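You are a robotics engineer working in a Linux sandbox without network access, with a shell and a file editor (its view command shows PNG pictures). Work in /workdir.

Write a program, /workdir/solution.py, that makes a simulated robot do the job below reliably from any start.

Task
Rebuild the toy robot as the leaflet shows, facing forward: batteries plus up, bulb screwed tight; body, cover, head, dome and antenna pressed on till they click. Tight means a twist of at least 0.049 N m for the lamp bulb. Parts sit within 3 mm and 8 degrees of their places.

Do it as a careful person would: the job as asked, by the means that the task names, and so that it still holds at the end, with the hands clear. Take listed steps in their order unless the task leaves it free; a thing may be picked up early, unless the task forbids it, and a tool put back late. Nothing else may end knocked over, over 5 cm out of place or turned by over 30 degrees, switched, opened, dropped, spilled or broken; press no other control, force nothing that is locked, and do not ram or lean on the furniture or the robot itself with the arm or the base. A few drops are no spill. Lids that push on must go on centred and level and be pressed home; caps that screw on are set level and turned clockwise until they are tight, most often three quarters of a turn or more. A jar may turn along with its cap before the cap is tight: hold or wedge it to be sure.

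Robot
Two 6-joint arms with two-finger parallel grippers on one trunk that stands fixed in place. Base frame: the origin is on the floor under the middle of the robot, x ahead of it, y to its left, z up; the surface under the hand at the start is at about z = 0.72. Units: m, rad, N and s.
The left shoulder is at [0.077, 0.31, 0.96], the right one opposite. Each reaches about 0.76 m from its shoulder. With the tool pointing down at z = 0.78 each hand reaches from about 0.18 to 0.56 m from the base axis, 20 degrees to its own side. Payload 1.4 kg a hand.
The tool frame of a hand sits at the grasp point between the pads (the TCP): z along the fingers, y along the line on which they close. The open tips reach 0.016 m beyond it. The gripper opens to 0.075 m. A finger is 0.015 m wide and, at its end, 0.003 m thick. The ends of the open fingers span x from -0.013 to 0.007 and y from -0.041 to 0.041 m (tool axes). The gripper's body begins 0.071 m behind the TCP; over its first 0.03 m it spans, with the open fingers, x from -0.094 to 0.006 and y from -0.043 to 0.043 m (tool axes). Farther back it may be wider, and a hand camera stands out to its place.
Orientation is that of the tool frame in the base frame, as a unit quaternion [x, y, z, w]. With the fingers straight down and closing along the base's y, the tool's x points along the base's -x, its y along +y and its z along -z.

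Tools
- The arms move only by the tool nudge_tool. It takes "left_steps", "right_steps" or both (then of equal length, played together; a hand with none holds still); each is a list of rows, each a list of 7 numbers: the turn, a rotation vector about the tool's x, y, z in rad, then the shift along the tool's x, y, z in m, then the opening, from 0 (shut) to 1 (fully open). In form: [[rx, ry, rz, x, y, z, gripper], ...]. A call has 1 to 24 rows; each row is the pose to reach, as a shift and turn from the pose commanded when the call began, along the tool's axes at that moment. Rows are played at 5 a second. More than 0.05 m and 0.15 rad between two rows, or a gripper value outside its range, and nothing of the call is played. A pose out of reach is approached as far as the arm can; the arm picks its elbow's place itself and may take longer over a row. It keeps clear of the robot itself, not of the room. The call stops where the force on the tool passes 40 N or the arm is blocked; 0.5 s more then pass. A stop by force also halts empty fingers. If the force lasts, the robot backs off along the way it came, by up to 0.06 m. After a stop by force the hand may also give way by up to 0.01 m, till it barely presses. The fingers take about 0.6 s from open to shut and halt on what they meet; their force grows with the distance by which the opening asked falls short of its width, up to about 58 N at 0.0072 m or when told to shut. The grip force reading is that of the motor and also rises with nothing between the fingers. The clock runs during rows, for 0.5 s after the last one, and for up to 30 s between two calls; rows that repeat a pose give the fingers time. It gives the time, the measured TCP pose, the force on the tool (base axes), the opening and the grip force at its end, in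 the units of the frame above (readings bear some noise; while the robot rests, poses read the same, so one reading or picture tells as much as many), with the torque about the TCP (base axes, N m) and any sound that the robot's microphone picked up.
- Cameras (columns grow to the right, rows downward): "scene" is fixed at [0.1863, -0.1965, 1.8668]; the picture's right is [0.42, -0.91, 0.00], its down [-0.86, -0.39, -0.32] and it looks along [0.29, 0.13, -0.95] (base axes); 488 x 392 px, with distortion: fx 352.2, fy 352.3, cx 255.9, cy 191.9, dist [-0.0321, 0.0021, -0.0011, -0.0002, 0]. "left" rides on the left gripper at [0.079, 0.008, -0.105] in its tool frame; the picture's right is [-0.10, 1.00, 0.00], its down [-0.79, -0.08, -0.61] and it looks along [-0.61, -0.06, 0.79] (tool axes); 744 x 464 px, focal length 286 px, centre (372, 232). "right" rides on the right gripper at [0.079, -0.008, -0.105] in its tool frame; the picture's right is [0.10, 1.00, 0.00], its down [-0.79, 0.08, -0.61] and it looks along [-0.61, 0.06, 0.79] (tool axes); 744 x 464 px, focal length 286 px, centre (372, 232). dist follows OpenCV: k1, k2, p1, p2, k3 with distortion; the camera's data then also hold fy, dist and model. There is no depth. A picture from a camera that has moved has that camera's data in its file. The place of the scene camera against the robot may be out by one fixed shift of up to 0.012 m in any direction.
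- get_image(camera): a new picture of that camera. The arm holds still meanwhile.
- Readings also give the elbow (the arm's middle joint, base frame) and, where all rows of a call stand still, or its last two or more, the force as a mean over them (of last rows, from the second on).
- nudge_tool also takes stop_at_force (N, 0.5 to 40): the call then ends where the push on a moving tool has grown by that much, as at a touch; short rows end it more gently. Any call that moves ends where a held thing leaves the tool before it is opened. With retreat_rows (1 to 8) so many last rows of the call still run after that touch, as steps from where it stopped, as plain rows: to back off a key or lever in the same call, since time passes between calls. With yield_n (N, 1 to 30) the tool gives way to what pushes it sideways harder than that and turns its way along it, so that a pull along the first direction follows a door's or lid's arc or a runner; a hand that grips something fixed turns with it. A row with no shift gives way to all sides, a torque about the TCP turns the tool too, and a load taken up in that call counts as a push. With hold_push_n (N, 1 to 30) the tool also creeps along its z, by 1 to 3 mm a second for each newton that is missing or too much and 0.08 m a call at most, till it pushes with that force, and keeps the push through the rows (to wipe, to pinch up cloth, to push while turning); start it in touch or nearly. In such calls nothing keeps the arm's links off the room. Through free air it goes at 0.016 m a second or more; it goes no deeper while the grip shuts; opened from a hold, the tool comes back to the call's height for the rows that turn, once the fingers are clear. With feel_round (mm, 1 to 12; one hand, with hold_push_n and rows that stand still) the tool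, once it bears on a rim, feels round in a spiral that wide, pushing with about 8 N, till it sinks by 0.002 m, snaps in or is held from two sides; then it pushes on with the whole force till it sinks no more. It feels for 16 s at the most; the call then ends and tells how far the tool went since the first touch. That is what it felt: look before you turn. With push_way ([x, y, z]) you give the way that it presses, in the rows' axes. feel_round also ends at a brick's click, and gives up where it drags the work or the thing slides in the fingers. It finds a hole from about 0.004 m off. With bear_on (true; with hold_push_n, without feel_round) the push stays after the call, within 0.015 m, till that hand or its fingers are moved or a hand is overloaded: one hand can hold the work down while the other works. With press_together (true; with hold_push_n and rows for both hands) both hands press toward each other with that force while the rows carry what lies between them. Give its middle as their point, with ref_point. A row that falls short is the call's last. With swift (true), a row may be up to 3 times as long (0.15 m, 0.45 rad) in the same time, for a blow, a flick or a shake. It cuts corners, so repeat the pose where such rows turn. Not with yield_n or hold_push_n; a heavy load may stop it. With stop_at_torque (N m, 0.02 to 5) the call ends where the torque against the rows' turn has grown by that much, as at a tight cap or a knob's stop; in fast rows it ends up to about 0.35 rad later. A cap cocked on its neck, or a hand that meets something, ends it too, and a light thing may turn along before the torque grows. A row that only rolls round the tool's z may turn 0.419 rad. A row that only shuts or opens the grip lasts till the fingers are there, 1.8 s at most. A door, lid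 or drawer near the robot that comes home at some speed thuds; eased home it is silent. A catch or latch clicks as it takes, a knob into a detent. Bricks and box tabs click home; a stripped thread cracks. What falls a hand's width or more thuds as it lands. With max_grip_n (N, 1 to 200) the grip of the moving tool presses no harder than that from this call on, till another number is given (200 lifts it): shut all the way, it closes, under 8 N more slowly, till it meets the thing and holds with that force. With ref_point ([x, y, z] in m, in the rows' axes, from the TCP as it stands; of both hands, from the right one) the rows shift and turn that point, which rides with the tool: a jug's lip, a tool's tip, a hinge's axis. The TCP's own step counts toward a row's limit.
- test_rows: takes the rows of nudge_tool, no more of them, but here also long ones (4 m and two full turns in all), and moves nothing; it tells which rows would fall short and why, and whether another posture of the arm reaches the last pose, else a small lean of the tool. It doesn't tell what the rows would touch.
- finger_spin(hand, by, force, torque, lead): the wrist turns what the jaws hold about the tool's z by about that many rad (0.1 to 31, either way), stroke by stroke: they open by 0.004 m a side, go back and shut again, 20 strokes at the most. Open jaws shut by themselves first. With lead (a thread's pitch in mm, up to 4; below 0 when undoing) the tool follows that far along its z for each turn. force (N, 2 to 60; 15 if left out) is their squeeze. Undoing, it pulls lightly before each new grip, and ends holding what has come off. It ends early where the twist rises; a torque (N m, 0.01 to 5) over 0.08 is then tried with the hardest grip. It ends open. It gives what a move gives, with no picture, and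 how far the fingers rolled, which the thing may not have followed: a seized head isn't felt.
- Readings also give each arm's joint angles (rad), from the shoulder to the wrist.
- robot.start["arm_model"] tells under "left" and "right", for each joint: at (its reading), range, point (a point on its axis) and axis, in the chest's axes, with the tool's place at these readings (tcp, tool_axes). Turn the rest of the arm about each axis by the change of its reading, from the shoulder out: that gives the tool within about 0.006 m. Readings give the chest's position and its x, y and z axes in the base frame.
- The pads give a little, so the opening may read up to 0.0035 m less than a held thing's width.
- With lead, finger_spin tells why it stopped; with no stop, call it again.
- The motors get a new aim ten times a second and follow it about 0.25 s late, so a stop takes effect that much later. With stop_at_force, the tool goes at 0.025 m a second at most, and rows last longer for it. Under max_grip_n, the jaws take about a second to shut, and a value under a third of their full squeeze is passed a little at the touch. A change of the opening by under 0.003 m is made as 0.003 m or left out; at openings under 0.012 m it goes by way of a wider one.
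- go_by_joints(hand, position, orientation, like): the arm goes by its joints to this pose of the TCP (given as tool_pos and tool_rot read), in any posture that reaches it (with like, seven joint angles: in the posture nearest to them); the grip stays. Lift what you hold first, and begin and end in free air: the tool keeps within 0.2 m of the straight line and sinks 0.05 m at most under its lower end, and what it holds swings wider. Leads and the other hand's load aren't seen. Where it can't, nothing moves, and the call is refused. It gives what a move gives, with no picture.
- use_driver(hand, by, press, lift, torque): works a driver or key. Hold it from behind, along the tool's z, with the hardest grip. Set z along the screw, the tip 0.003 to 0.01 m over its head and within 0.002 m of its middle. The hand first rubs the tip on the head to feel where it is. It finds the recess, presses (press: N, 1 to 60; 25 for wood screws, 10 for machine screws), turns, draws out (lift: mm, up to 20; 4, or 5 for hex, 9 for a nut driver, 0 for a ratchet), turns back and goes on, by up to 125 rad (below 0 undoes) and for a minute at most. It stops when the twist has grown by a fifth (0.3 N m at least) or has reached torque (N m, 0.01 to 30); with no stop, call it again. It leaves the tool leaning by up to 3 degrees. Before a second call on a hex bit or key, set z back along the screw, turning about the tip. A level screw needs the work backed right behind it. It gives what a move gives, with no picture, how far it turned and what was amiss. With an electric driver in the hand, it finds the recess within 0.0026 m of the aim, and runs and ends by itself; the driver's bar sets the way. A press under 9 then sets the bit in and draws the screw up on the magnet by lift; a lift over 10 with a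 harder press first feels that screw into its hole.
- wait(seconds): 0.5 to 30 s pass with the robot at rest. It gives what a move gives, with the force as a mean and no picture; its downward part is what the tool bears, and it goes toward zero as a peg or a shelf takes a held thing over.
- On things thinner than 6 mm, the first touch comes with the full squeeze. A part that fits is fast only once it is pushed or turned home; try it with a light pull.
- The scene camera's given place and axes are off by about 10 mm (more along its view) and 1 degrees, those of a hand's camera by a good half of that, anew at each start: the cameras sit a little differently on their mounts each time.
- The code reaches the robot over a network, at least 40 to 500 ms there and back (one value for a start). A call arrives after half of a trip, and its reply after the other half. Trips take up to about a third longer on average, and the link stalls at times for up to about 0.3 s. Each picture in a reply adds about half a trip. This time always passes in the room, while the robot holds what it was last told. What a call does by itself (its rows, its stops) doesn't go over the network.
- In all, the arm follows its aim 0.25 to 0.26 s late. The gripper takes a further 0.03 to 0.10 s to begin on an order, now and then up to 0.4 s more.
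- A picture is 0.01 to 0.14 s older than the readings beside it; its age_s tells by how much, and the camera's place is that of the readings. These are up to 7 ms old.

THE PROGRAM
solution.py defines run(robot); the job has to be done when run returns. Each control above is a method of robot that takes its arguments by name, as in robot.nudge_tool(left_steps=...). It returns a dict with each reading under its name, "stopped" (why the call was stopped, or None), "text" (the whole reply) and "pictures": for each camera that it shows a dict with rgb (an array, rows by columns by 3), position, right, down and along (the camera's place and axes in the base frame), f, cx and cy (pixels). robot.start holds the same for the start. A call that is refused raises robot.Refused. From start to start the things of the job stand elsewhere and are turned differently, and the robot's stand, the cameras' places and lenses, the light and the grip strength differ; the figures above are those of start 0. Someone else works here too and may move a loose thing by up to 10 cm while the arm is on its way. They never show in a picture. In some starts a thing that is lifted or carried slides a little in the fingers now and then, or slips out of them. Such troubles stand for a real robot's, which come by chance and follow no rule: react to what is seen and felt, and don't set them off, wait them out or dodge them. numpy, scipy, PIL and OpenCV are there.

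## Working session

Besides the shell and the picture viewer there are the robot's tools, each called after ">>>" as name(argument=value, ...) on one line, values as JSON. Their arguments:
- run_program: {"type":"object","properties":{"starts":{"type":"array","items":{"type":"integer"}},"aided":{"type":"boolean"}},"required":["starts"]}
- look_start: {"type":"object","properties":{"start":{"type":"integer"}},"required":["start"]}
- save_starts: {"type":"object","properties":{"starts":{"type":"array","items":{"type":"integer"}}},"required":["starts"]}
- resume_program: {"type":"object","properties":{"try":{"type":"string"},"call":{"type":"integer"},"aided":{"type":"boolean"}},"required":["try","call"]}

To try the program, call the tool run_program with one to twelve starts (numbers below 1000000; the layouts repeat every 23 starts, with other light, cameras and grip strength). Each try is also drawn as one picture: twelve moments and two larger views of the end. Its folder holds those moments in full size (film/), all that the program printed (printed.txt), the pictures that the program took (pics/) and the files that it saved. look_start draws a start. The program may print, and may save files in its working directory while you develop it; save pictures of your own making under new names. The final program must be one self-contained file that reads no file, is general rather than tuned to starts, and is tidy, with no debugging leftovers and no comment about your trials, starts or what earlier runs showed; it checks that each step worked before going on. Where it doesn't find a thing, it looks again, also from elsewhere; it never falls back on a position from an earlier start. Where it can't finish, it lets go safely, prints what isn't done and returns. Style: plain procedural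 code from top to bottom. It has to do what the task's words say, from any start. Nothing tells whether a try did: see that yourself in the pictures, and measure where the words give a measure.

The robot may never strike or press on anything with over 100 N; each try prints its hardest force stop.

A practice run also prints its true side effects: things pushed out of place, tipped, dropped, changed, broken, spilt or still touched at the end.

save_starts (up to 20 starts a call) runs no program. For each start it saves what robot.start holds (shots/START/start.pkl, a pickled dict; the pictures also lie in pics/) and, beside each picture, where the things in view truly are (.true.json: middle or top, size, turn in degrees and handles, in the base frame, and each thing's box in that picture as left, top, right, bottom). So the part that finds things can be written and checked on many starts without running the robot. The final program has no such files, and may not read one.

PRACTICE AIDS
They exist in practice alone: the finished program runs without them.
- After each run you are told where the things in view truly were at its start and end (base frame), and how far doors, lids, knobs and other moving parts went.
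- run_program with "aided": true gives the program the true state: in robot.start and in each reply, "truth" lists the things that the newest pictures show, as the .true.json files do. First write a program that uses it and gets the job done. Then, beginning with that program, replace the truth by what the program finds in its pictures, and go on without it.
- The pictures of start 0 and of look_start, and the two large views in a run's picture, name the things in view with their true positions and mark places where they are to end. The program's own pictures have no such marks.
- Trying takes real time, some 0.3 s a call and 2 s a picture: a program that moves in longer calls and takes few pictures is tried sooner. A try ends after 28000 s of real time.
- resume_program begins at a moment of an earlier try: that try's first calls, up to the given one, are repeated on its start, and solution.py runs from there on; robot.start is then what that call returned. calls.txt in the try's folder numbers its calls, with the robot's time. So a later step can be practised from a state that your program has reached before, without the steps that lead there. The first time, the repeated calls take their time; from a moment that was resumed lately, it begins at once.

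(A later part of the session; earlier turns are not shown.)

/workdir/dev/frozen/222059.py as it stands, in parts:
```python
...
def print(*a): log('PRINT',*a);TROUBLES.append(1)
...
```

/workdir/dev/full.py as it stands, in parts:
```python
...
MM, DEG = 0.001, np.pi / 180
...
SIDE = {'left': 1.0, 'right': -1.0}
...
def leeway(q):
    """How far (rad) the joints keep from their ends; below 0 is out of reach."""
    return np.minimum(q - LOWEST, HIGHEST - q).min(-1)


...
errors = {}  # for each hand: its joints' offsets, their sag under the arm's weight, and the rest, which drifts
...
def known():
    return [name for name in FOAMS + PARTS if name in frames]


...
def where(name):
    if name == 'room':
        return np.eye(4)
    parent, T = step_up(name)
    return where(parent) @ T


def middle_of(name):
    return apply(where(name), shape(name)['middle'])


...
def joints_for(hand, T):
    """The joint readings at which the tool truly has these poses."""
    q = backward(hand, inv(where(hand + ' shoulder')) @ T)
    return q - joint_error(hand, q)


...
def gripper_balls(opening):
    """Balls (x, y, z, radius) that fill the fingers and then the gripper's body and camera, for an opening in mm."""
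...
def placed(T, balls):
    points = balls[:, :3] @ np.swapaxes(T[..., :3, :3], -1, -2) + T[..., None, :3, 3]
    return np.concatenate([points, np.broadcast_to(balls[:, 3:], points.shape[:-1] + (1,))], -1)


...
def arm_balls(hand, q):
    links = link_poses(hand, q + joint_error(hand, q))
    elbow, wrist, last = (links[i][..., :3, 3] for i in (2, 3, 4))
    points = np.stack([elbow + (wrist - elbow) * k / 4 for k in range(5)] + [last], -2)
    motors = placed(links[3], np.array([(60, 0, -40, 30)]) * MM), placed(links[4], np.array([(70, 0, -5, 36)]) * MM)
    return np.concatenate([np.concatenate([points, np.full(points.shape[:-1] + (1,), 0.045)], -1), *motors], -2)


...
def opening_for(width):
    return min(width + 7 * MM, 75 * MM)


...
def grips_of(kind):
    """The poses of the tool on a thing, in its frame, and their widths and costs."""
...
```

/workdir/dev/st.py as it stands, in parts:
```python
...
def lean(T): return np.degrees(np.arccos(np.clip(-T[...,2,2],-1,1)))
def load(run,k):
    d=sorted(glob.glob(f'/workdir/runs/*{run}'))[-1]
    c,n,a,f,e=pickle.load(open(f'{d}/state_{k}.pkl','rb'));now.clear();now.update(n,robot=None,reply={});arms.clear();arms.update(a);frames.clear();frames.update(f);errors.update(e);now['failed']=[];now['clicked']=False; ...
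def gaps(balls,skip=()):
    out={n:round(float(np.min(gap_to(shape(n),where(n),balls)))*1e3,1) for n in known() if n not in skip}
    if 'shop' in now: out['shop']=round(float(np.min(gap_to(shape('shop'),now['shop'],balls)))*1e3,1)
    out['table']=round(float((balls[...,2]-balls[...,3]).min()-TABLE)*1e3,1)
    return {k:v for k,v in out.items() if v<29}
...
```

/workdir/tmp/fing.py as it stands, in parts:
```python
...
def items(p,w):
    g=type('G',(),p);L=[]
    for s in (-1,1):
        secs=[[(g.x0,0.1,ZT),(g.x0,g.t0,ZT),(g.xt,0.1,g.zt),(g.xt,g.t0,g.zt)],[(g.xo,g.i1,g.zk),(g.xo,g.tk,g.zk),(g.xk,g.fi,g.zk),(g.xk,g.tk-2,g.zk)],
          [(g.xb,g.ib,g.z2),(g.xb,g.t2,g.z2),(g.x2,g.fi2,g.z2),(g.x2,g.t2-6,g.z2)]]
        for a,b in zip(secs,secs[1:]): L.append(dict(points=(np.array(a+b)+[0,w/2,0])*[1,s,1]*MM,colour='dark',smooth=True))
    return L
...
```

```bash
cd /workdir; export OMP_NUM_THREADS=1 OPENBLAS_NUM_THREADS=1; cat > tmp/a1.py <<'E'
exec(open('dev/st.py').read())
load('024_start66',3)
np.set_printoptions(precision=3,suppress=True,linewidth=150)
print({k:np.round(np.degrees(v),1) for k,v in errors.items() if 'offset' in k})
for n in known(): print(n,np.round(middle_of(n),3))
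print(where('body'))
name='body';kind='body'
grips,widths,extra=grips_of(kind)
print(len(grips))
tools=where(name)@grips
L=lean(tools)
for h in SIDE:
    q=joints_for(h,tools);lw=leeway(q)
    ok=np.flatnonzero((lw>0.0)&(L<96))
    print(h,len(ok))
    for i in ok[np.argsort(-lw[ok])][:40]:
        b=np.concatenate([placed(tools[i],gripper_balls(round(opening_for(widths[i])/MM))),arm_balls(h,q[i])])
        print(round(widths[i]*1e3),'lean %.0f'%L[i],'lw %.2f'%lw[i],np.round(q[i],2),gaps(b,[name]), np.round(grips[i][:3,3]*1e3))
E
python tmp/a1.py; sed -n 1,60p src/b_shapes.py | cut -c1-200
```

```text
{'left offset': array([0.6, 0.1, 0.5, 1.6, 0.1, 1. ]), 'right offset': array([ 0.6, -0.5,  0.2, -0.5,  0.5, -1.3])}
rack [ 0.547 -0.281  0.762]
tray [0.545 0.139 0.728]
base [ 0.319 -0.04   0.767]
leg 1 [ 0.304 -0.053  0.775]
leg 2 [ 0.333 -0.025  0.775]
body [0.657 0.084 0.759]
battery 1 [0.48  0.159 0.75 ]
battery 2 [0.48  0.209 0.75 ]
panel [0.48  0.087 0.755]
cover [ 0.545 -0.251  0.751]
arm 1 [ 0.612 -0.216  0.78 ]
arm 2 [ 0.613 -0.321  0.78 ]
head [ 0.513 -0.415  0.741]
bulb [ 0.479 -0.306  0.743]
dome [ 0.461 -0.076  0.74 ]
antenna [ 0.439 -0.333  0.726]
[[ 0.384  0.271 -0.882  0.69 ]
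 [-0.917  0.004 -0.398  0.099]
 [-0.105  0.963  0.25   0.75 ]
 [ 0.     0.     0.     1.   ]]
772
left 198
53 lean 75 lw 0.72 [-0.57  1.34  1.28 -0.7  -0.81  1.32] {'tray': -10.5, 'battery 1': 11.1, 'panel': -5.4, 'table': 4.6} [-32.   0.  44.]
53 lean 75 lw 0.71 [-0.58  1.32  1.32 -0.7  -0.82  1.31] {'tray': -8.1, 'battery 1': 8.7, 'panel': -2.5, 'table': 7.0} [-31.   0.  54.]
53 lean 74 lw 0.71 [-0.61  1.35  1.27 -0.75 -0.59  1.35] {'tray': -11.9, 'panel': 9.9, 'table': 4.2} [26.  0. 60.]
53 lean 75 lw 0.70 [-0.59  1.3   1.35 -0.71 -0.83  1.31] {'tray': -6.3, 'battery 1': 8.6, 'panel': -0.5, 'table': 8.9} [-32.   0.  61.]
53 lean 74 lw 0.70 [-0.56  1.27  1.46 -0.84 -0.67  1.35] {'tray': -7.7, 'battery 1': 13.7, 'battery 2': 21.6, 'panel': -18.3, 'table': 8.4} [-31.   0.  54.]
53 lean 74 lw 0.70 [-0.54  1.29  1.42 -0.83 -0.66  1.36] {'tray': -10.1, 'battery 1': 19.7, 'battery 2': 22.0, 'panel': -23.2, 'table': 6.0} [-33.   0.  43.]
53 lean 75 lw 0.70 [-0.56  1.36  1.24 -0.68 -0.8   1.33] {'tray': -12.4, 'battery 1': 14.3, 'panel': -4.6, 'table': 2.8} [-31.   0.  37.]
53 lean 74 lw 0.69 [-0.53  1.31  1.38 -0.81 -0.65  1.37] {'tray': -12.0, 'battery 1': 24.0, 'battery 2': 25.2, 'panel': -22.6, 'table': 4.1} [-31.   0.  37.]
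53 lean 74 lw 0.69 [-0.6   1.37  1.22 -0.73 -0.58  1.36] {'tray': -13.8, 'panel': 10.4, 'table': 2.3} [28.  0. 53.]
53 lean 74 lw 0.68 [-0.57  1.25  1.49 -0.85 -0.68  1.35] {'tray': -5.8, 'battery 1': 11.5, 'battery 2': 20.3, 'panel': -15.7, 'table': 10.2} [-33.   0.  60.]
53 lean 74 lw 0.68 [-0.57  1.33  1.34 -0.84 -0.42  1.38] {'tray': -13.8, 'panel': -10.3, 'table': 2.3} [28.  0. 53.]
53 lean 74 lw 0.67 [-0.55  1.35  1.32 -0.83 -0.4   1.39] {'tray': -16.2, 'panel': -14.2, 'table': -0.1} [25.  0. 42.]
53 lean 74 lw 0.67 [-0.57  1.31  1.39 -0.87 -0.43  1.38] {'tray': -11.9, 'panel': -11.0, 'table': 4.1} [25.  0. 59.]
53 lean 74 lw 0.67 [-0.54  1.37  1.27 -0.81 -0.4   1.39] {'tray': -17.5, 'panel': -10.3, 'table': -2.0} [28.  0. 36.]
53 lean 74 lw 0.67 [-0.58  1.39  1.19 -0.73 -0.56  1.36] {'tray': -16.1, 'panel': 5.7, 'table': -0.1} [26.  0. 43.]
53 lean 74 lw 0.64 [-0.57  1.42  1.14 -0.7  -0.56  1.37] {'tray': -17.5, 'panel': 0.1, 'table': -2.0} [28.  0. 36.]
53 lean 75 lw 0.64 [-0.5   1.34  1.36 -0.89 -0.23  1.41] {'tray': -17.8, 'panel': -20.0, 'table': -2.2} [28.  0. 36.]
53 lean 75 lw 0.62 [-0.51  1.32  1.41 -0.92 -0.24  1.41] {'tray': -16.4, 'panel': -24.2, 'table': -0.4} [24.  0. 42.]
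53 lean 74 lw 0.62 [-0.5   1.27  1.5  -0.92 -0.49  1.39] {'tray': -11.7, 'battery 2': 27.2, 'panel': -27.3, 'table': 4.3} [-32.   0.  36.]
53 lean 74 lw 0.61 [-0.63  1.41  1.11 -0.61 -0.74  1.32] {'tray': -10.4, 'panel': 20.1, 'dome': 27.8, 'table': 3.9} [27.  0. 60.]
53 lean 75 lw 0.61 [-0.53  1.3   1.43 -0.93 -0.26  1.4 ] {'tray': -14.0, 'panel': -25.8, 'table': 2.0} [28.  0. 53.]
53 lean 74 lw 0.60 [-0.51  1.25  1.54 -0.94 -0.5   1.39] {'tray': -9.8, 'battery 2': 22.1, 'panel': -26.0, 'table': 6.2} [-34.   0.  43.]
53 lean 74 lw 0.59 [-0.53  1.23  1.57 -0.95 -0.52  1.38] {'tray': -7.5, 'battery 1': 25.9, 'battery 2': 18.4, 'panel': -22.7, 'table': 8.6} [-32.   0.  53.]
53 lean 76 lw 0.58 [-0.59  1.42  1.09 -0.52 -0.95  1.27] {'tray': -11.3, 'battery 1': 11.6, 'panel': 7.9, 'table': 1.0} [-31.   0.  44.]
53 lean 75 lw 0.58 [-0.53  1.28  1.48 -0.95 -0.26  1.4 ] {'tray': -12.2, 'panel': -25.9, 'table': 3.9} [24.  0. 59.]
53 lean 75 lw 0.58 [-0.46  1.32  1.42 -0.96 -0.06  1.42] {'tray': -18.1, 'battery 1': 21.4, 'panel': -19.1, 'table': -2.6} [28.  0. 36.]
53 lean 74 lw 0.57 [-0.54  1.21  1.6  -0.96 -0.52  1.38] {'tray': -5.6, 'battery 1': 22.2, 'battery 2': 15.0, 'panel': -18.3, 'table': 10.5} [-34.   0.  60.]
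53 lean 76 lw 0.57 [-0.6   1.39  1.14 -0.53 -0.97  1.26] {'tray': -8.8, 'battery 1': 11.7, 'panel': 12.6, 'table': 3.5} [-31.   0.  54.]
53 lean 74 lw 0.57 [-0.62  1.44  1.07 -0.59 -0.73  1.32] {'tray': -11.7, 'panel': 16.9, 'table': 2.1} [29.  0. 54.]
53 lean 76 lw 0.56 [-0.61  1.37  1.18 -0.54 -0.97  1.25] {'tray': -7.0, 'battery 1': 13.1, 'panel': 9.9, 'table': 5.3} [-31.   0.  61.]
53 lean 84 lw 0.56 [-0.19  1.45  1.23 -0.97  0.98  1.45] {'tray': -18.5, 'battery 1': 13.9, 'battery 2': -23.0, 'table': -9.6} [21.  0. 34.]
53 lean 76 lw 0.56 [-0.58  1.44  1.06 -0.51 -0.94  1.28] {'tray': -13.1, 'battery 1': 12.9, 'panel': 2.9, 'table': -0.7} [-31.   0.  37.]
53 lean 75 lw 0.55 [-0.46  1.3   1.47 -0.98 -0.06  1.42] {'tray': -16.8, 'battery 1': 24.5, 'panel': -23.4, 'table': -0.9} [23.  0. 41.]
53 lean 75 lw 0.54 [-0.49  1.28  1.49 -0.99 -0.09  1.42] {'tray': -14.4, 'panel': -27.0, 'table': 1.6} [28.  0. 53.]
53 lean 74 lw 0.53 [-0.46  1.24  1.58 -1.01 -0.32  1.41] {'tray': -11.8, 'battery 1': 19.7, 'panel': -26.9, 'table': 4.3} [-32.   0.  36.]
53 lean 74 lw 0.53 [-0.61  1.46  1.03 -0.58 -0.72  1.33] {'tray': -15.8, 'panel': 8.7, 'table': -0.3} [27.  0. 43.]
53 lean 75 lw 0.52 [-0.49  1.26  1.54 -1.02 -0.09  1.41] {'tray': -12.7, 'panel': -27.1, 'table': 3.4} [23.  0. 58.]
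53 lean 76 lw 0.51 [-0.42  1.3   1.5  -1.03  0.11  1.43] {'tray': -17.4, 'battery 1': 7.3, 'panel': -20.5, 'table': -1.6} [22.  0. 40.]
53 lean 74 lw 0.51 [-0.47  1.22  1.63 -1.03 -0.33  1.41] {'tray': -9.9, 'battery 1': 20.0, 'panel': -24.8, 'table': 6.2} [-35.   0.  42.]
53 lean 84 lw 0.51 [-0.21  1.4   1.34 -1.03  0.96  1.44] {'tray': -15.0, 'battery 1': 9.0, 'battery 2': -22.8, 'table': -5.3} [21.  0. 51.]
right 148
53 lean 78 lw 0.66 [ 0.55  1.4   1.22 -0.83 -0.14 -1.4 ] {'tray': -6.7, 'dome': 13.9, 'table': 1.6} [33.  0. 60.]
53 lean 76 lw 0.66 [ 0.59  1.4   1.19 -0.78  0.03 -1.39] {'tray': -8.0, 'panel': 21.2, 'dome': 22.0, 'table': 2.6} [32.  0. 61.]
53 lean 79 lw 0.65 [ 0.5   1.41  1.22 -0.86 -0.32 -1.4 ] {'tray': -6.6, 'dome': 9.7, 'table': 0.1} [34.  0. 60.]
53 lean 79 lw 0.64 [ 0.62  1.42  1.16 -0.81 -0.21 -1.38] {'tray': -9.6, 'panel': 9.5, 'dome': 24.8, 'table': 6.4} [-26.   0.  60.]
53 lean 78 lw 0.63 [ 0.66  1.42  1.13 -0.76 -0.04 -1.37] {'tray': -8.2, 'panel': -7.7, 'table': 7.9} [-27.   0.  60.]
53 lean 78 lw 0.63 [ 0.55  1.43  1.16 -0.8  -0.14 -1.4 ] {'tray': -8.6, 'dome': 12.6, 'table': 0.1} [31.  0. 54.]
53 lean 81 lw 0.62 [ 0.46  1.43  1.19 -0.86 -0.49 -1.4 ] {'tray': -6.4, 'dome': 5.5, 'table': -1.5} [35.  0. 59.]
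53 lean 79 lw 0.62 [ 0.51  1.43  1.16 -0.83 -0.31 -1.4 ] {'tray': -7.6, 'dome': 7.9, 'table': -1.2} [32.  0. 53.]
53 lean 76 lw 0.62 [ 0.59  1.43  1.12 -0.75  0.03 -1.39] {'tray': -10.3, 'panel': 18.8, 'dome': 20.8, 'table': 0.9} [31.  0. 54.]
53 lean 81 lw 0.62 [ 0.57  1.44  1.14 -0.83 -0.38 -1.38] {'tray': -11.3, 'panel': 15.0, 'dome': 12.4, 'table': 4.7} [-25.   0.  59.]
53 lean 76 lw 0.61 [ 0.63  1.43  1.11 -0.71  0.2  -1.38] {'tray': -8.5, 'panel': -0.1, 'table': 3.3} [31.  0. 61.]
53 lean 81 lw 0.60 [ 0.47  1.46  1.13 -0.83 -0.48 -1.4 ] {'tray': -7.6, 'dome': 3.4, 'table': -2.7} [32.  0. 53.]
53 lean 79 lw 0.59 [ 0.62  1.45  1.09 -0.78 -0.21 -1.38] {'tray': -10.9, 'panel': 5.6, 'dome': 24.9, 'table': 5.1} [-28.   0.  53.]
53 lean 82 lw 0.59 [ 0.53  1.47  1.09 -0.84 -0.55 -1.38] {'tray': -13.2, 'panel': 18.6, 'dome': 4.8, 'table': 2.9} [-24.   0.  59.]
53 lean 82 lw 0.58 [ 0.42  1.48  1.12 -0.85 -0.66 -1.4 ] {'tray': -5.8, 'dome': 5.9, 'table': -3.4} [36.  0. 59.]
53 lean 81 lw 0.58 [ 0.58  1.46  1.08 -0.8  -0.38 -1.38] {'tray': -12.4, 'panel': 19.0, 'dome': 12.6, 'table': 3.6} [-28.   0.  53.]
53 lean 76 lw 0.57 [ 0.7   1.43  1.07 -0.7   0.13 -1.36] {'tray': -7.2, 'base': 26.6, 'battery 1': 21.7, 'panel': -17.5, 'table': 8.9} [-28.   0.  61.]
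53 lean 78 lw 0.57 [ 0.54  1.47  1.07 -0.75 -0.15 -1.4 ] {'tray': -11.0, 'dome': 10.9, 'table': -2.7} [33.  0. 43.]
53 lean 79 lw 0.57 [ 0.5   1.48  1.07 -0.78 -0.32 -1.4 ] {'tray': -10.2, 'dome': 5.4, 'table': -4.1} [34.  0. 43.]
53 lean 78 lw 0.57 [ 0.66  1.45  1.07 -0.73 -0.04 -1.37] {'tray': -9.7, 'panel': -11.7, 'table': 6.4} [-29.   0.  54.]
53 lean 82 lw 0.56 [ 0.43  1.5   1.06 -0.82 -0.65 -1.4 ] {'tray': -7.6, 'dome': 3.5, 'table': -4.4} [32.  0. 53.]
53 lean 76 lw 0.55 [ 0.63  1.46  1.05 -0.67  0.19 -1.38] {'tray': -10.3, 'panel': -1.7, 'table': 1.6} [31.  0. 54.]
53 lean 82 lw 0.53 [ 0.54  1.5   1.03 -0.81 -0.55 -1.38] {'tray': -14.1, 'panel': 21.9, 'dome': 5.0, 'table': 1.9} [-28.   0.  53.]
53 lean 76 lw 0.53 [ 0.59  1.48  1.03 -0.7   0.02 -1.39] {'tray': -12.9, 'panel': 18.8, 'dome': 19.3, 'table': -1.7} [32.  0. 44.]
53 lean 81 lw 0.53 [ 0.46  1.51  1.03 -0.78 -0.49 -1.41] {'tray': -9.4, 'dome': 1.1, 'table': -5.8} [35.  0. 42.]
53 lean 79 lw 0.50 [ 0.51  1.51  1.   -0.74 -0.32 -1.4 ] {'tray': -11.5, 'dome': 5.0, 'table': -5.4} [32.  0. 36.]
53 lean 76 lw 0.50 [ 0.7   1.47  1.   -0.66  0.13 -1.36] {'tray': -8.8, 'base': 27.0, 'battery 1': 24.1, 'panel': -20.3, 'table': 7.2} [-29.   0.  54.]
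53 lean 78 lw 0.50 [ 0.55  1.5   1.   -0.71 -0.15 -1.4 ] {'tray': -14.1, 'dome': 11.1, 'table': -4.2} [31.  0. 37.]
53 lean 84 lw 0.50 [ 0.38  1.54  1.   -0.82 -0.83 -1.39] {'tray': -5.9, 'dome': 13.4, 'table': -5.5} [37.  0. 58.]
53 lean 75 lw 0.50 [ 0.67  1.47  1.   -0.61  0.36 -1.36] {'tray': -8.5, 'panel': -17.8, 'table': 3.9} [30.  0. 61.]
53 lean 79 lw 0.50 [ 0.61  1.5   1.   -0.73 -0.21 -1.38] {'tray': -13.9, 'panel': 7.0, 'dome': 22.4, 'table': 2.2} [-26.   0.  43.]
53 lean 84 lw 0.50 [ 0.49  1.53  1.   -0.82 -0.72 -1.37] {'tray': -15.2, 'panel': 25.0, 'dome': -1.8, 'table': 0.8} [-23.   0.  58.]
53 lean 81 lw 0.48 [ 0.57  1.51  0.98 -0.75 -0.39 -1.38] {'tray': -15.6, 'panel': 28.6, 'dome': 10.9, 'table': 0.5} [-25.   0.  42.]
53 lean 78 lw 0.47 [ 0.65  1.5   0.97 -0.68 -0.04 -1.37] {'tray': -12.4, 'panel': -12.5, 'table': 3.6} [-27.   0.  43.]
53 lean 76 lw 0.47 [ 0.74  1.47  0.97 -0.6   0.3  -1.35] {'tray': -6.4, 'base': 27.4, 'battery 1': 17.1, 'panel': -15.5, 'table': 9.6} [-29.   0.  61.]
53 lean 81 lw 0.47 [ 0.46  1.54  0.97 -0.75 -0.49 -1.4 ] {'tray': -11.1, 'dome': 0.5, 'table': -6.9} [32.  0. 36.]
53 lean 76 lw 0.46 [ 0.59  1.51  0.96 -0.66  0.02 -1.39] {'tray': -14.7, 'panel': 18.3, 'dome': 19.6, 'table': -3.3} [31.  0. 37.]
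53 lean 84 lw 0.45 [ 0.39  1.56  0.95 -0.79 -0.82 -1.39] {'tray': -7.7, 'dome': 10.8, 'table': -6.2} [32.  0. 53.]
53 lean 76 lw 0.45 [ 0.63  1.51  0.95 -0.62  0.19 -1.38] {'tray': -12.8, 'panel': -2.0, 'table': -0.9} [31.  0. 44.]
53 lean 82 lw 0.45 [ 0.42  1.56  0.95 -0.76 -0.66 -1.4 ] {'tray': -8.7, 'dome': 4.7, 'table': -7.7} [36.  0. 42.]


# ---------------------------------------------------------------- Shapes, made of convex pieces (sizes in mm)

COLOURS = ['any', 'grey', 'dark', 'red', 'teal', 'orange', 'yellow', 'green', 'cream', 'steel', 'glass', 'stripe']
BOTH = (-1, 1)


def solid(points, colour, **more):
    return dict(points=np.array(points, float) * MM, colour=colour, **more)


def block(x, y, z, colour, rounded=0.0, bevel=None, **more):
    """A box given by its spans, with rounded edges, or with a bevel (width, height) at its top or, below 0, its foot."""
    low, high = np.sort([x, y, z], 1).T.astype(float)
    signs = np.array(list(itertools.product(BOTH, repeat=3)))
    points = (low + high) / 2 + signs * ((high - low) / 2 - rounded)
    if rounded:
        ways = unit(np.array([w for w in itertools.product((0, 1, 2.5), repeat=3) if max(w) == 2.5]))
        points = (points[:, None] + rounded * signs[:, None] * ways).reshape(-1, 3)
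    if bevel:
        end = signs[:, 2] * bevel[1] > 0
        points = np.vstack([points[~end], points[end] - [0, 0, bevel[1]], points[end] - signs[end] * [bevel[0], bevel[0], 0]])
    return solid(points, colour, smooth=rounded > 0, **more)


def lathe(profile, colour, at=(0, 0, 0), axis=2, **more):
    """A turned piece from pairs of radius and height."""
    n = 32 if max(r for r, _ in profile) > 10 else 20
    a = np.arange(n) * 2 * np.pi / n
    ring = np.c_[np.cos(a), np.sin(a)] * (1 + 3.3 / n ** 2)
    points = np.vstack([np.c_[r * ring, np.full(n, h)] for r, h in profile])
    return solid(np.roll(points, axis + 1, 1) + at, colour, round=axis == 2, **more)


def rod(radius, low, high, colour, **more):
    return lathe([(radius, low), (radius, high)], colour, **more)


def mark(axis, side, at, size, colour):
    """Paint, or the mouth of a hole, on a face: a rectangle (two sizes) or a disc (a radius)."""
    a = np.arange(20) * np.pi / 10
    flat = np.array([(-1, -1), (1, -1), (1, 1), (-1, 1)]) * size / 2 if np.ndim(size) else size * np.c_[np.cos(a), np.sin(a)]
    return dict(ring=(np.insert(flat, axis, 0, 1) + at) * MM, normal=np.eye(3)[axis] * side, colour=colour)


def part_pieces():
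    """The pieces of each kind of thing. The origin is under its middle, and its front is toward -y."""
    base = [block((-39.7, 39.7), (-49.5, 49.5), (6.2, 30.2), 'teal', 3.3)]
    leg = [block((-13, 13), (-15, 15), (0, 50), 'grey')]
    body = [block((-39, 39), (-18, 26.2), (0, 70), 'red'), block((-39, 39), (-26.4, -18), (0, 22.4), 'red'),
            mark(1, 1, (0, 26.2, 42), (30, 20), 'any') | dict(faint=True), mark(1, -1, (0, -26.9, 10.8), (72.3, 8.5), 'yellow')]
    cover = [block((-38.9, 38.9), (-26.2, 26.2), (0, 20), 'teal'), block((-6, 6), (-6, 6), (20, 30), 'steel', bevel=(1.4, 2.4))]
    cover += [mark(1, -1, (x, -26.8, 8.5), 3.7, 'yellow') for x in (-14.1, 0, 14.1)]
    head = [block((-25.1, 25.1), (-22, 22), (0, 40), 'grey'), rod(16.2, 40, 43, 'red', hollow=True), mark(2, 1, (0, 0, 43), 12.6, 'grey'),
            mark(2, 1, (0, 0, 40), (8.6, 8.6), 'any'), mark(2, -1, (0, 0, 0), (12.5, 12.5), 'any'), mark(1, -1, (0, -22, 11.1), (24.6, 7.9), 'any')]
    panel = [block((-24.8, 24.8), (-2, 2), (0, 60.5), 'cream', bevel=(1.2, -1.6)), mark(1, -1, (0, -2, 17.9), (36.1, 6.1), 'any')]
    for s in BOTH:
        base += [block((s * 39.8, s * 59.7), (-57.8, 57.8), (0, 26.9), 'dark', 7), block((s * 16, s * 24), (-4, 4), (30.2, 94), 'steel', bevel=(1.3, 2.1)),
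                 mark(1, -1, (s * 24, -50.5, 17.8), 6.3, 'yellow')] + [mark(0, s, (s * 60, y, 13.6), 9, 'steel') for y in (-40, -13.3, 13.3, 40)]
```

```bash
cd /workdir; ls runs/024_start66/pics | sed -n '95,125p' | tr '\n' ' '; sed -n 219,262p runs/024_start66/log.txt | cut -c1-170
```

```text
181_right.json 181_right.png 182_left.json 182_left.png 189_right.json 189_right.png 190_left.json 190_left.png 194_left.json 194_left.png 198_left.json 198_left.png 206_left.json 206_left.png 213_left.json 213_left.png 216_right.json 216_right.png 217_left.json 217_left.png 222_right.json 222_right.png 223_left.json 223_left.png 229_right.json 229_right.png 230_left.json 230_left.png 234_right.json 234_right.png 235_left.json [208 326s] ======== STEP 3 ('body', 'base', (0, 0, 80), 0)
[208 326s] locate 
[208 326s]  inspect body
[209 326s]   TEXT test_rows every row is in reach
[210 332s]   aim_camera: left dist 0.186 tilt 40
[211 332s]   look: l tray=0.94 body=0.83 battery 1=0.80 battery 2=0.78
[211 332s]  inspect: body True doubt 3.4 rivals 0 est [657, 83, 759] y-67 t75 true [667, 84, 759] y-68 t76
[211 332s] locate: body
[211 332s] plan: None
[211 332s] make_way 
[211 332s]  way_out: body -> tray right w-7 way [-0.01  1.    0.  ] travel 28 cost 0.2
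[211 332s]  shove tray est [545, 139, 728] y-90 t0 true [555, 140, 728] y-90 t0
[212 332s]   TEXT test_rows every row is in reach
[215 343s]   TEXT test_rows every row is in reach
[217 349s]   look: r tray=0.93 body=0.85
[218 352s]    glide: [-0.1 0.3 0.0 -0.9 0.6 -1.1] F[-2.7, -1.4, -0.2]
[218 352s]   bring 1 [-0.0 -0.1 -0.2 14.7 10.5 -25.6] > [-0.1 0.3 0.0 -0.9 0.5 -1.1]
[224 360s]   push_along: [-1.0 0.9 -0.4 -1.4 0.9 -6.9] F[5.9, 3.0, -0.3]
[225 362s]   glide: [-0.0 0.2 -0.1 1.2 -1.5 0.5] F[-1.1, 0.6, -0.2]
[226 365s]   glide: [-0.1 0.2 0.0 -0.7 -1.3 0.9] F[-2.4, -1.4, -0.4]
[227 365s]   look: r tray=0.87 body=0.84 dome=0.82
[227 365s]   inspect tray
[228 365s]    TEXT test_rows every row is in reach
[229 369s]    aim_camera: left dist 0.263 tilt 30
[230 369s]    look: l tray=0.92 body=0.86 battery 1=0.77 battery 2=0.79
[230 369s]   inspect: tray True doubt 2.5 rivals 0 est [544, 161, 728] y-88 t0 true [554, 163, 728] y-88 t0
[230 369s]  shove: est [544, 161, 728] y-88 t0 true [554, 163, 728] y-88 t0
[230 369s] make_way: True
[230 369s] locate 
[230 369s]  inspect body
[231 369s]   TEXT test_rows every row is in reach
[233 374s]   TEXT test_rows every row is in reach
[234 377s]   aim_camera: left dist 0.185 tilt 39
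[235 377s]   look: l tray=0.92 body=0.84 battery 1=0.82 battery 2=0.81
[235 377s]  inspect: body True doubt 2.3 rivals 0 est [666, 99, 757] y-83 t72 true [676, 101, 757] y-84 t72
[235 377s] locate: body
[235 377s] plan: None
[235 377s] make_way 
[235 377s]  way_out: body -> body left w-7 way [ 0.12 -0.99  0.  ] travel 26 cost 0.0
[235 377s]  shove body est [666, 99, 757] y-83 t72 true [676, 101, 757] y-84 t72
[237 384s]   TEXT test_rows every row is in reach
[239 387s]   look: l body=0.87
[240 390s]    glide: [-0.3 0.0 -0.0 1.1 0.3 0.3] F[-4.1, 0.6, -0.7]
[240 390s]   bring 1 [-0.2 0.1 0.2 10.7 0.4 -28.3] > [-0.3 0.0 -0.0 1.1 0.3 0.3]
```

```bash
cd /workdir; export OMP_NUM_THREADS=1 OPENBLAS_NUM_THREADS=1; python dev/see.py 024_start66 211:body 217:body 230:body 235:body 2>&1 | tail -3; sed -n 60,110p src/b_shapes.py | cut -c1-200; python - <<'E'
import json,glob
for s in range(23):
    t=json.load(open(glob.glob(f'/workdir/shots/{s}/pics/*scene.true.json')[0]))
    th=t['things'] if isinstance(t,dict) else t
    for x in th:
        if 'body' in x['name']: print(s,{k:v for k,v in x.items() if k not in('name','box')})
E
```

```text
                 mark(1, -1, (s * 24, -50.5, 17.8), 6.3, 'yellow')] + [mark(0, s, (s * 60, y, 13.6), 9, 'steel') for y in (-40, -13.3, 13.3, 40)]
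        leg += [mark(2, s, (0, 0, 25 + s * 25), (8.5, 8.5), 'any')]
        for z in (17, 25, 33):
            leg += [mark(1, s, (0, s * 15, z), (26, 2.7), 'stripe')] + [mark(0, s, (s * 13, y, z), (7, 2.7), 'stripe') for y in (-11.5, 11.5)]
        body += [block((s * 25.4, s * 39), (-26.4, -18), (22.4, 70), 'red'), block((s * 21.1, s * 25.4), (-26.4, -23.2), (22.4, 70), 'red'),
                 block((s * 30.1, s * 35.6), (-18.5, 18.5), (70, 75), 'grey', bevel=(1.2, 2)),
                 mark(2, 1, (s * 18, 5.3, 70), (15.3, 15.3), 'any'), mark(2, -1, (s * 20, 0, 0), (8.5, 8.5), 'any')]
        cover += [block((s * 38.9, s * 63), (-12, 12), (2.9, 20), 'teal'), mark(2, 1, (s * 51.1, 0, 20), (8.4, 8.4), 'any')]
        head += [rod(6.6, s * 25.1, s * 28, 'red', at=(0, 0, 21.7), axis=0), mark(1, -1, (s * 9.3, -22, 26.5), 6.4, 'yellow')]
        panel += [mark(1, -1, (s * 9.1, -2, 34.3), 6.9, 'grey')] + [mark(1, -1, (s * x, -2, 8.85), 3.1, 'any') for x in (4.55, 13.65)]
    arm = [block((-9, 31), (-9, 9), (64, 76), 'grey', 3.4), rod(7.5, 19, 64, 'grey', at=(22.3, 0, 0)), block((17.2, 27), (-13, 13), (0, 17.5), 'red'),
           block((-4, 4), (-4, 4), (48, 64), 'grey', bevel=(1, -1.4))]
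    arm += [rod(7.8, z, z + 2.7, 'stripe', at=(22.3, 0, 0), hollow=True) for z in (29.1, 36.3, 43.6)]
    ball = np.linspace(0.2, np.pi - 0.2, 9)
    foam = block((-100, 100), (-95, 95), (0, 16), 'grey')
    return dict(
        base=base, leg=leg, body=body, cover=cover, head=head, panel=panel, arm=arm,
        battery=[rod(7.1, 0, 34.4, 'green'), rod(7.1, 34.4, 47.8, 'steel'), rod(2.6, 47.8, 49, 'steel')],
        bulb=[rod(3.9, 0, 7.6, 'any'), lathe([(5.7, 7.6), (7.3, 12.1), (7.3, 23.8), (4, 29)], 'orange')],
        dome=[lathe([(19.8, 0), (19.8, 24.4), (15.8, 30)], 'glass', smooth=True), rod(6.8, 30, 39, 'red')]
        + [mark(2, -1, (0, 0, 0), radius, 'glass') for radius in (16.7, 19.7)],
        antenna=[rod(2.1, 0, 8, 'steel'), rod(5.8, 8, 19, 'steel'), rod(1.8, 19, 37, 'steel'), lathe(list(zip(6 * np.sin(ball), 42 - 6 * np.cos(ball))), 'red')],
        tray=[foam] + [mark(2, 1, (x, -65, 16), (16, 16), 'any') for x in (-70, -20)],
        rack=[foam] + [block((x - 11, x + 11), (54, 76), (16, 85), 'grey') for x in (-75, 30)],
        shop=[block((40, 470), (174, 300), (0, 40), 'any'), block((40, 470), (195, 330), (40, 260), 'any'), block((315, 480), (-80, 100), (0, 55), 'any')])


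# Cuts through a finger from its tip back: z, then x, inner y and outer y on the camera's side and on the far side.
FINGER = np.array([(15, 5.8, 0.1, 3, -7.1, 0.1, 3), (-9.5, 5, 1.75, 7.45, -29, 0.9, 5.45), (-51, 5.3, 4.3, 24.5, -58, 2.2, 18.5),
                   (-70, 6, 4.3, 25, -94, 2.2, 20)])


def finger_pieces(opening, count=3):
    cuts = [[(x, y, z) for x, inner, outer in np.reshape(sides, (2, 3)) for y in (inner, outer)] for z, *sides in FINGER]
    return [solid((np.array(a + b) + [0, opening / 2, 0]) * [1, s, 1], 'dark', smooth=True) for s in BOTH for a, b in zip(cuts[:count], cuts[1:])]


def points_along(a, b, step):
    n = max(1, round(np.linalg.norm(b - a) / step))
    return a + (b - a) * ((np.arange(n) + 0.5) / n)[:, None], np.linalg.norm(b - a) / n / step


def hull_of(piece):
    """The piece's hull, its distinct planes, and the plane of each of the hull's triangles."""
    hull = ConvexHull(piece['points'])
    _, first, face = np.unique(np.round(hull.equations * [1, 1, 1, 20], 4) + 0.0, axis=0, return_index=True, return_inverse=True)
    return hull, hull.equations[first], face.ravel()


def screens_of(pieces):
    """What hides the view: planes and corners of the pieces, and balls round them."""
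0 {'centre': [0.671, 0.119, 0.758], 'size': [0.078, 0.053, 0.075], 'yaw': 119.0, 'tilt': 103, 'foot_top_z': [0.719, 0.797]}
1 {'centre': [0.586, -0.025, 0.762], 'size': [0.078, 0.053, 0.075], 'yaw': -103.0, 'tilt': 90, 'foot_top_z': [0.736, 0.789]}
2 {'centre': [0.605, 0.045, 0.762], 'size': [0.078, 0.053, 0.075], 'yaw': 175.0, 'tilt': 90, 'foot_top_z': [0.736, 0.789]}
3 {'centre': [0.625, 0.062, 0.762], 'size': [0.078, 0.053, 0.075], 'yaw': 173.0, 'tilt': 90, 'foot_top_z': [0.736, 0.789]}
4 {'centre': [0.624, -0.022, 0.762], 'size': [0.078, 0.053, 0.075], 'yaw': 70.0, 'tilt': 90, 'foot_top_z': [0.736, 0.789]}
5 {'centre': [0.607, 0.066, 0.762], 'size': [0.078, 0.053, 0.075], 'yaw': 149.0, 'tilt': 90, 'foot_top_z': [0.736, 0.789]}
6 {'centre': [0.504, -0.022, 0.762], 'size': [0.078, 0.053, 0.075], 'yaw': 110.0, 'tilt': 90, 'foot_top_z': [0.736, 0.789]}
7 {'centre': [0.64, 0.093, 0.762], 'size': [0.078, 0.053, 0.075], 'yaw': -135.0, 'tilt': 90, 'foot_top_z': [0.736, 0.789]}
8 {'centre': [0.601, 0.093, 0.762], 'size': [0.078, 0.053, 0.075], 'yaw': -95.0, 'tilt': 90, 'foot_top_z': [0.736, 0.789]}
9 {'centre': [0.517, 0.033, 0.762], 'size': [0.078, 0.053, 0.075], 'yaw': -75.0, 'tilt': 90, 'foot_top_z': [0.736, 0.789]}
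10 {'centre': [0.601, 0.049, 0.762], 'size': [0.078, 0.053, 0.075], 'yaw': 139.0, 'tilt': 90, 'foot_top_z': [0.736, 0.789]}
11 {'centre': [0.608, 0.125, 0.762], 'size': [0.078, 0.053, 0.075], 'yaw': 100.0, 'tilt': 90, 'foot_top_z': [0.736, 0.789]}
12 {'centre': [0.625, 0.292, 0.758], 'size': [0.078, 0.053, 0.075], 'yaw': -5.0, 'tilt': 70, 'foot_top_z': [0.72, 0.796]}
13 {'centre': [0.574, 0.063, 0.762], 'size': [0.078, 0.053, 0.075], 'yaw': 122.0, 'tilt': 90, 'foot_top_z': [0.736, 0.789]}
14 {'centre': [0.553, 0.108, 0.762], 'size': [0.078, 0.053, 0.075], 'yaw': 93.0, 'tilt': 90, 'foot_top_z': [0.736, 0.789]}
15 {'centre': [0.603, -0.024, 0.762], 'size': [0.078, 0.053, 0.075], 'yaw': -33.0, 'tilt': 90, 'foot_top_z': [0.736, 0.789]}
16 {'centre': [0.569, 0.085, 0.762], 'size': [0.078, 0.053, 0.075], 'yaw': -129.0, 'tilt': 90, 'foot_top_z': [0.736, 0.789]}
17 {'centre': [0.625, 0.073, 0.762], 'size': [0.078, 0.053, 0.075], 'yaw': 9.0, 'tilt': 90, 'foot_top_z': [0.736, 0.789]}
18 {'centre': [0.645, 0.026, 0.762], 'size': [0.078, 0.053, 0.075], 'yaw': -132.0, 'tilt': 90, 'foot_top_z': [0.736, 0.789]}
19 {'centre': [0.584, 0.082, 0.762], 'size': [0.078, 0.053, 0.075], 'yaw': -20.0, 'tilt': 90, 'foot_top_z': [0.736, 0.789]}
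20 {'centre': [0.667, 0.084, 0.759], 'size': [0.078, 0.053, 0.075], 'yaw': -68.0, 'tilt': 76, 'foot_top_z': [0.72, 0.798]}
21 {'centre': [0.539, 0.126, 0.762], 'size': [0.078, 0.053, 0.075], 'yaw': -114.0, 'tilt': 90, 'foot_top_z': [0.736, 0.789]}
22 {'centre': [0.643, 0.073, 0.762], 'size': [0.078, 0.053, 0.075], 'yaw': 66.0, 'tilt': 90, 'foot_top_z': [0.736, 0.789]}
```

View /workdir/tmp/m.png

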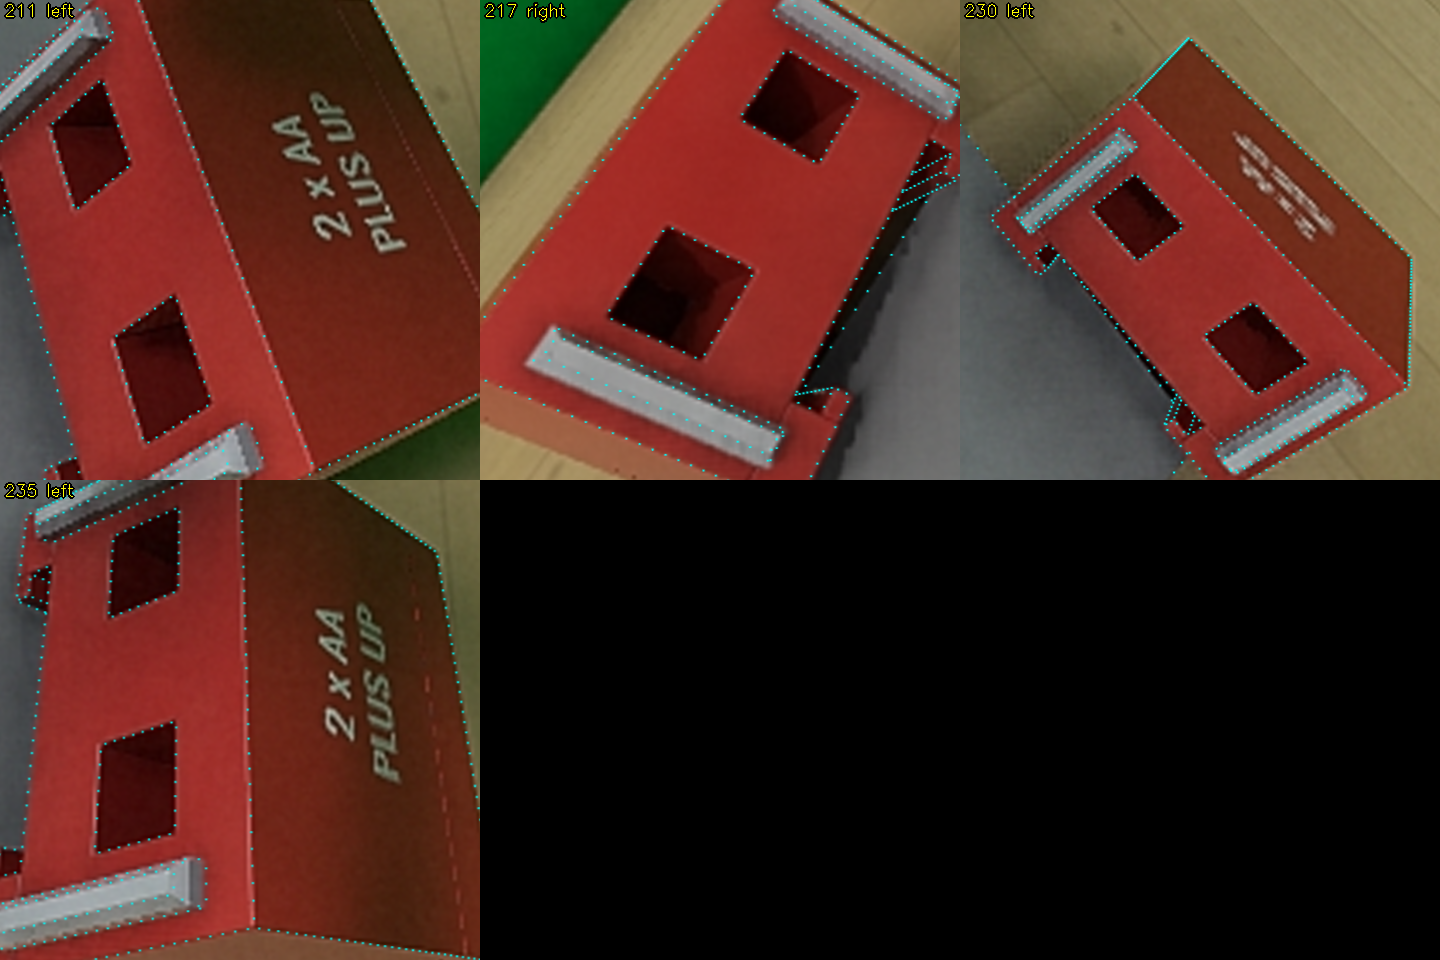

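```bash
cd /workdir; export OMP_NUM_THREADS=1 OPENBLAS_NUM_THREADS=1; cp -r src dev/src_024; cat dev/ed.py; cat dev/layout.py; cat src/d_world.py
```

```text
import re
def sub(f,a,b,c=1):
    f='/workdir/src/'+[x for x in __import__('os').listdir('/workdir/src') if x.startswith(f)][0]
    s=open(f).read(); assert s.count(a)>=1,(f,a); assert c==0 or s.count(a)==1,('many',f,a); open(f,'w').write(s.replace(a,b))
def redef(f,name,text):
    f='/workdir/src/'+[x for x in __import__('os').listdir('/workdir/src') if x.startswith(f)][0]
    s=open(f).read(); m=re.search(r'^def '+name+r'\(.*?(?=\n\n\n|\Z)',s,re.S|re.M); assert m,name
    t=text.strip('\n')
    open(f,'w').write((s[:m.start()]+t+s[m.end():] if t else s[:m.start()]+s[m.end():].lstrip('\n')).rstrip('\n')+'\n')
"""puts the true layout of a saved start into the filter (exec'd after full.py, tools.py)"""
import json,glob
from fake import Fake
def true_pose(kind,c,yaw,tilt,alt=0):
    m=model_of(kind)
    if tilt<3: R=turn(2,yaw*DEG)
    elif kind in ROUND: R=turn(2,(yaw+180*alt)*DEG)@turn(0,tilt*DEG)
    elif kind=='leg': R=turn(2,yaw*DEG)@turn(0 if c[2]-0.72>0.014 else 1,np.pi/2)
    else: R=turn(2,yaw*DEG)@turn(0,tilt*DEG)
    T=shift(c)@R@shift(-m['middle'])
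    low=apply(T,m['corners'])[:,2].min()
    return rise(max(0,TABLE-low))@T
def load(s,alt=0):
    begin(Fake(globals(),s));now.pop('shop',None);T={}
    for f in glob.glob(f'/workdir/shots/{s}/pics/*.true.json'):
        d=json.load(open(f)); d=d if isinstance(d,list) else d['things']
        for t in d: T[t['name'],tuple(t['centre'])]=t
    for k,c,yaw,tilt in truth_list(T.values()):
        n=[p for p in PARTS if kind_of(p)==k and p not in frames]
        if n: enter(n[0],'room',true_pose(k,c,yaw,tilt,alt),spread(.1,.1))
    for kept,foam,b in BERTHS:
        if kept in frames: enter(foam,'room',where(kept)@shift(np.multiply(b,-MM)),spread(.1,.1)); frames[foam]['pose'][2,3]=TABLE
    now['shop']=where('rack')


# ---------------------------------------------------------------- One Kalman filter for the things and the arms' errors

PARTS = ['base', 'leg 1', 'leg 2', 'body', 'battery 1', 'battery 2', 'panel', 'cover', 'arm 1', 'arm 2', 'head', 'bulb', 'dome', 'antenna']
FOAMS = ['rack', 'tray']
BLOCKS = ['stand'] + [f'{hand} {what}' for hand in SIDE for what in ('shoulder', 'camera', 'offset', 'sag', 'drift')] + FOAMS + PARTS
SPAN = {name: slice(6 * i, 6 * i + 6) for i, name in enumerate(BLOCKS)}
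SIZE = 6 * len(BLOCKS)
DRIFT = np.array([1.2, 1.2, 1.5, 3, 3, 3]) * 1e-3

now = {}     # the robot, its last reply and the filter's covariance
arms = {}    # for each hand: its joints as read and as aimed, its jaws, its camera's colour gains
frames = {}  # for each thing, camera and shoulder: what it is on, and its pose there
errors = {}  # for each hand: its joints' offsets, their sag under the arm's weight, and the rest, which drifts


def kind_of(name):
    return name.split()[0]


def shape(name):
    return model_of(kind_of(name))


def known():
    return [name for name in FOAMS + PARTS if name in frames]


def riding(parent):
    """The things that a hand or a thing carries."""
    return [name for name in known() if frames[name]['on'] == parent]


def put(name, T):
    """Gives a thing a pose that owes nothing to what was known of it."""
    frames[name]['pose'] = T
    now['P'][SPAN[name]] = now['P'][:, SPAN[name]] = 0


def enter(name, parent, T, covariance):
    frames.setdefault(name, dict(best=0, fumbles=0)).update(on=parent, misses=0, trust=0, resting=False)
    put(name, T)
    loosen(name, covariance)


def loosen(name, covariance):
    now['P'][SPAN[name], SPAN[name]] += covariance


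def begin(robot):
    now.clear()
    now.update(robot=robot, reply=robot.start, P=np.zeros((SIZE, SIZE)), clicked=False, worker='left', failed=[], trying=[])
    frames.clear()
    enter('stand', 'room', np.eye(4), spread_about(np.eye(4), [0, 0, 0.9], [0.5, 0.8, 0.3], [6, 4, 4]))
    for hand in SIDE:
        q, picture = read_joints(hand, robot.start), robot.start['pictures'][hand]
        arms[hand] = dict(q=q, aim=q, opening=75 * MM, width=75 * MM, gain=np.ones(3), bias=np.zeros(6), drag=np.zeros((2, 6)), trail=[])
        axes, _, more = np.linalg.svd(np.array([picture['right'], picture['down'], picture['along']]).T)
        enter(hand + ' shoulder', 'stand', np.eye(4), spread_about(np.eye(4), shoulder(hand), 0.3, 2))
        enter(hand + ' camera', hand, inv(forward(hand, q)) @ pose(axes @ more, picture['position']), spread(0.6, 5))
        for what, sigma in dict(offset=np.array([1, 1, 1, 3, 3, 3]) * DEG, sag=np.array([0, 2, 2, 5, 5, 5]) * 1e-3, drift=DRIFT).items():
            errors[f'{hand} {what}'] = np.zeros(6)
            loosen(f'{hand} {what}', np.diag(sigma ** 2))


def take_in(reply):
    """Notes a reply's readings. The farther an arm has gone, the less is left of what was known of its drift."""
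    sounds = reply['text'].partition('heard:')[2]
    now.update(reply=reply, clicked=(now['clicked'] or 'snap' in sounds or 'click' in sounds) and 'pop' not in sounds)
    for hand, arm in arms.items():
        q, drift = read_joints(hand, reply), hand + ' drift'
        kept = np.exp(-np.linalg.norm(q - arm['q']) / 0.3)
        errors[drift] *= kept
        now['P'][SPAN[drift]] *= kept
        now['P'][:, SPAN[drift]] *= kept
        loosen(drift, np.diag((1 - kept ** 2) * DRIFT ** 2))
        arm.update(q=q, width=reply[hand + '_gripper_width'])


def joint_error(hand, q):
    return errors[hand + ' offset'] + errors[hand + ' sag'] * own_weight(q) + errors[hand + ' drift']


def step_up(name):
    """What a hand, camera or thing is on, and its pose there."""
    if name in SIDE:
        return name + ' shoulder', forward(name, arms[name]['q'] + joint_error(name, arms[name]['q']))
    return frames[name]['on'], frames[name]['pose']


def where(name):
    if name == 'room':
        return np.eye(4)
    parent, T = step_up(name)
    return where(parent) @ T


def middle_of(name):
    return apply(where(name), shape(name)['middle'])


def sway(name):
    """The twist of a hand, camera or thing, in its own axes, for each number in the filter."""
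    J = np.zeros((6, SIZE))
    if name == 'room':
        return J
    if name in SIDE:
        q = arms[name]['q']
        J[:, SPAN[name + ' offset']] = J[:, SPAN[name + ' drift']] = jacobian(name, q + joint_error(name, q))
        J[:, SPAN[name + ' sag']] = J[:, SPAN[name + ' offset']] * own_weight(q)
    else:
        J[:, SPAN[name]] = np.eye(6)
    parent, T = step_up(name)
    return J + adjoint(inv(T)) @ sway(parent)


def relative(frame, name):
    """The pose of a thing in a frame, and its sway there."""
    T = inv(where(frame)) @ where(name)
    return T, sway(name) - adjoint(inv(T)) @ sway(frame)


def learn(J, information, pull):
    PJ = now['P'] @ J.T
    gain = PJ @ np.linalg.inv(np.eye(len(J)) + information @ J @ PJ)
    P = now['P'] - gain @ information @ PJ.T
    now['P'], change = (P + P.T) / 2, gain @ pull
    for name, frame in frames.items():
        frame['pose'] = frame['pose'] @ twist(change[SPAN[name]])
    for name in errors:
        errors[name] += change[SPAN[name]]


def beliefs():
    return now['P'].copy(), {name: frame['pose'] for name, frame in frames.items()}, {name: error.copy() for name, error in errors.items()}


def go_back_to(P, poses, old_errors):
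    now['P'] = P.copy()
    errors.update({name: error.copy() for name, error in old_errors.items()})
    for name, T in poses.items():
        frames[name]['pose'] = T


def assume(frame, name, wanted, point, degrees, millimetres):
    """Tells the filter that a thing has this pose in a frame, within so much about and along the frame's axes at one of its points."""
    T, J = relative(frame, name)
    A = adjoint(inv(pose(wanted[:3, :3].T, point)))
    firm = np.linalg.inv(spread(degrees, millimetres))
    learn(A @ J, firm, firm @ A @ untwist(inv(T) @ wanted))


def move_onto(parent, name):
    """From now on the thing goes with this parent."""
    T, J = relative(parent, name)
    F = np.eye(SIZE)
    F[SPAN[name]] = J
    now['P'] = F @ now['P'] @ F.T
    frames[name].update(on=parent, pose=T)


def disturb(name, degrees, millimetres):
    """The thing may have moved by so much about and along the room's axes."""
    loosen(name, spread_about(where(name), shape(name)['middle'], degrees, millimetres))


def play_in_jaws(name, degrees, millimetres):
    """The covariance of a held thing that may have slid by so much between the pads."""
    A = adjoint(inv(frames[name]['pose']) @ shift(TIPS))
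    return A @ spread(np.minimum(degrees * np.array([0.25, 1, 0.25]), [0.5, 90, 0.5]), millimetres * np.array([1, 0.08, 1])) @ A.T


def relabel(name, S):
    """Turns the thing's own frame."""
    F = np.eye(SIZE)
    F[SPAN[name], SPAN[name]] = adjoint(inv(S))
    now['P'] = F @ now['P'] @ F.T
    frames[name]['pose'] = frames[name]['pose'] @ S


def tool_at(hand, q):
    return where(hand + ' shoulder') @ forward(hand, q + joint_error(hand, q))


def joints_for(hand, T):
    """The joint readings at which the tool truly has these poses."""
    q = backward(hand, inv(where(hand + ' shoulder')) @ T)
    return q - joint_error(hand, q)
```

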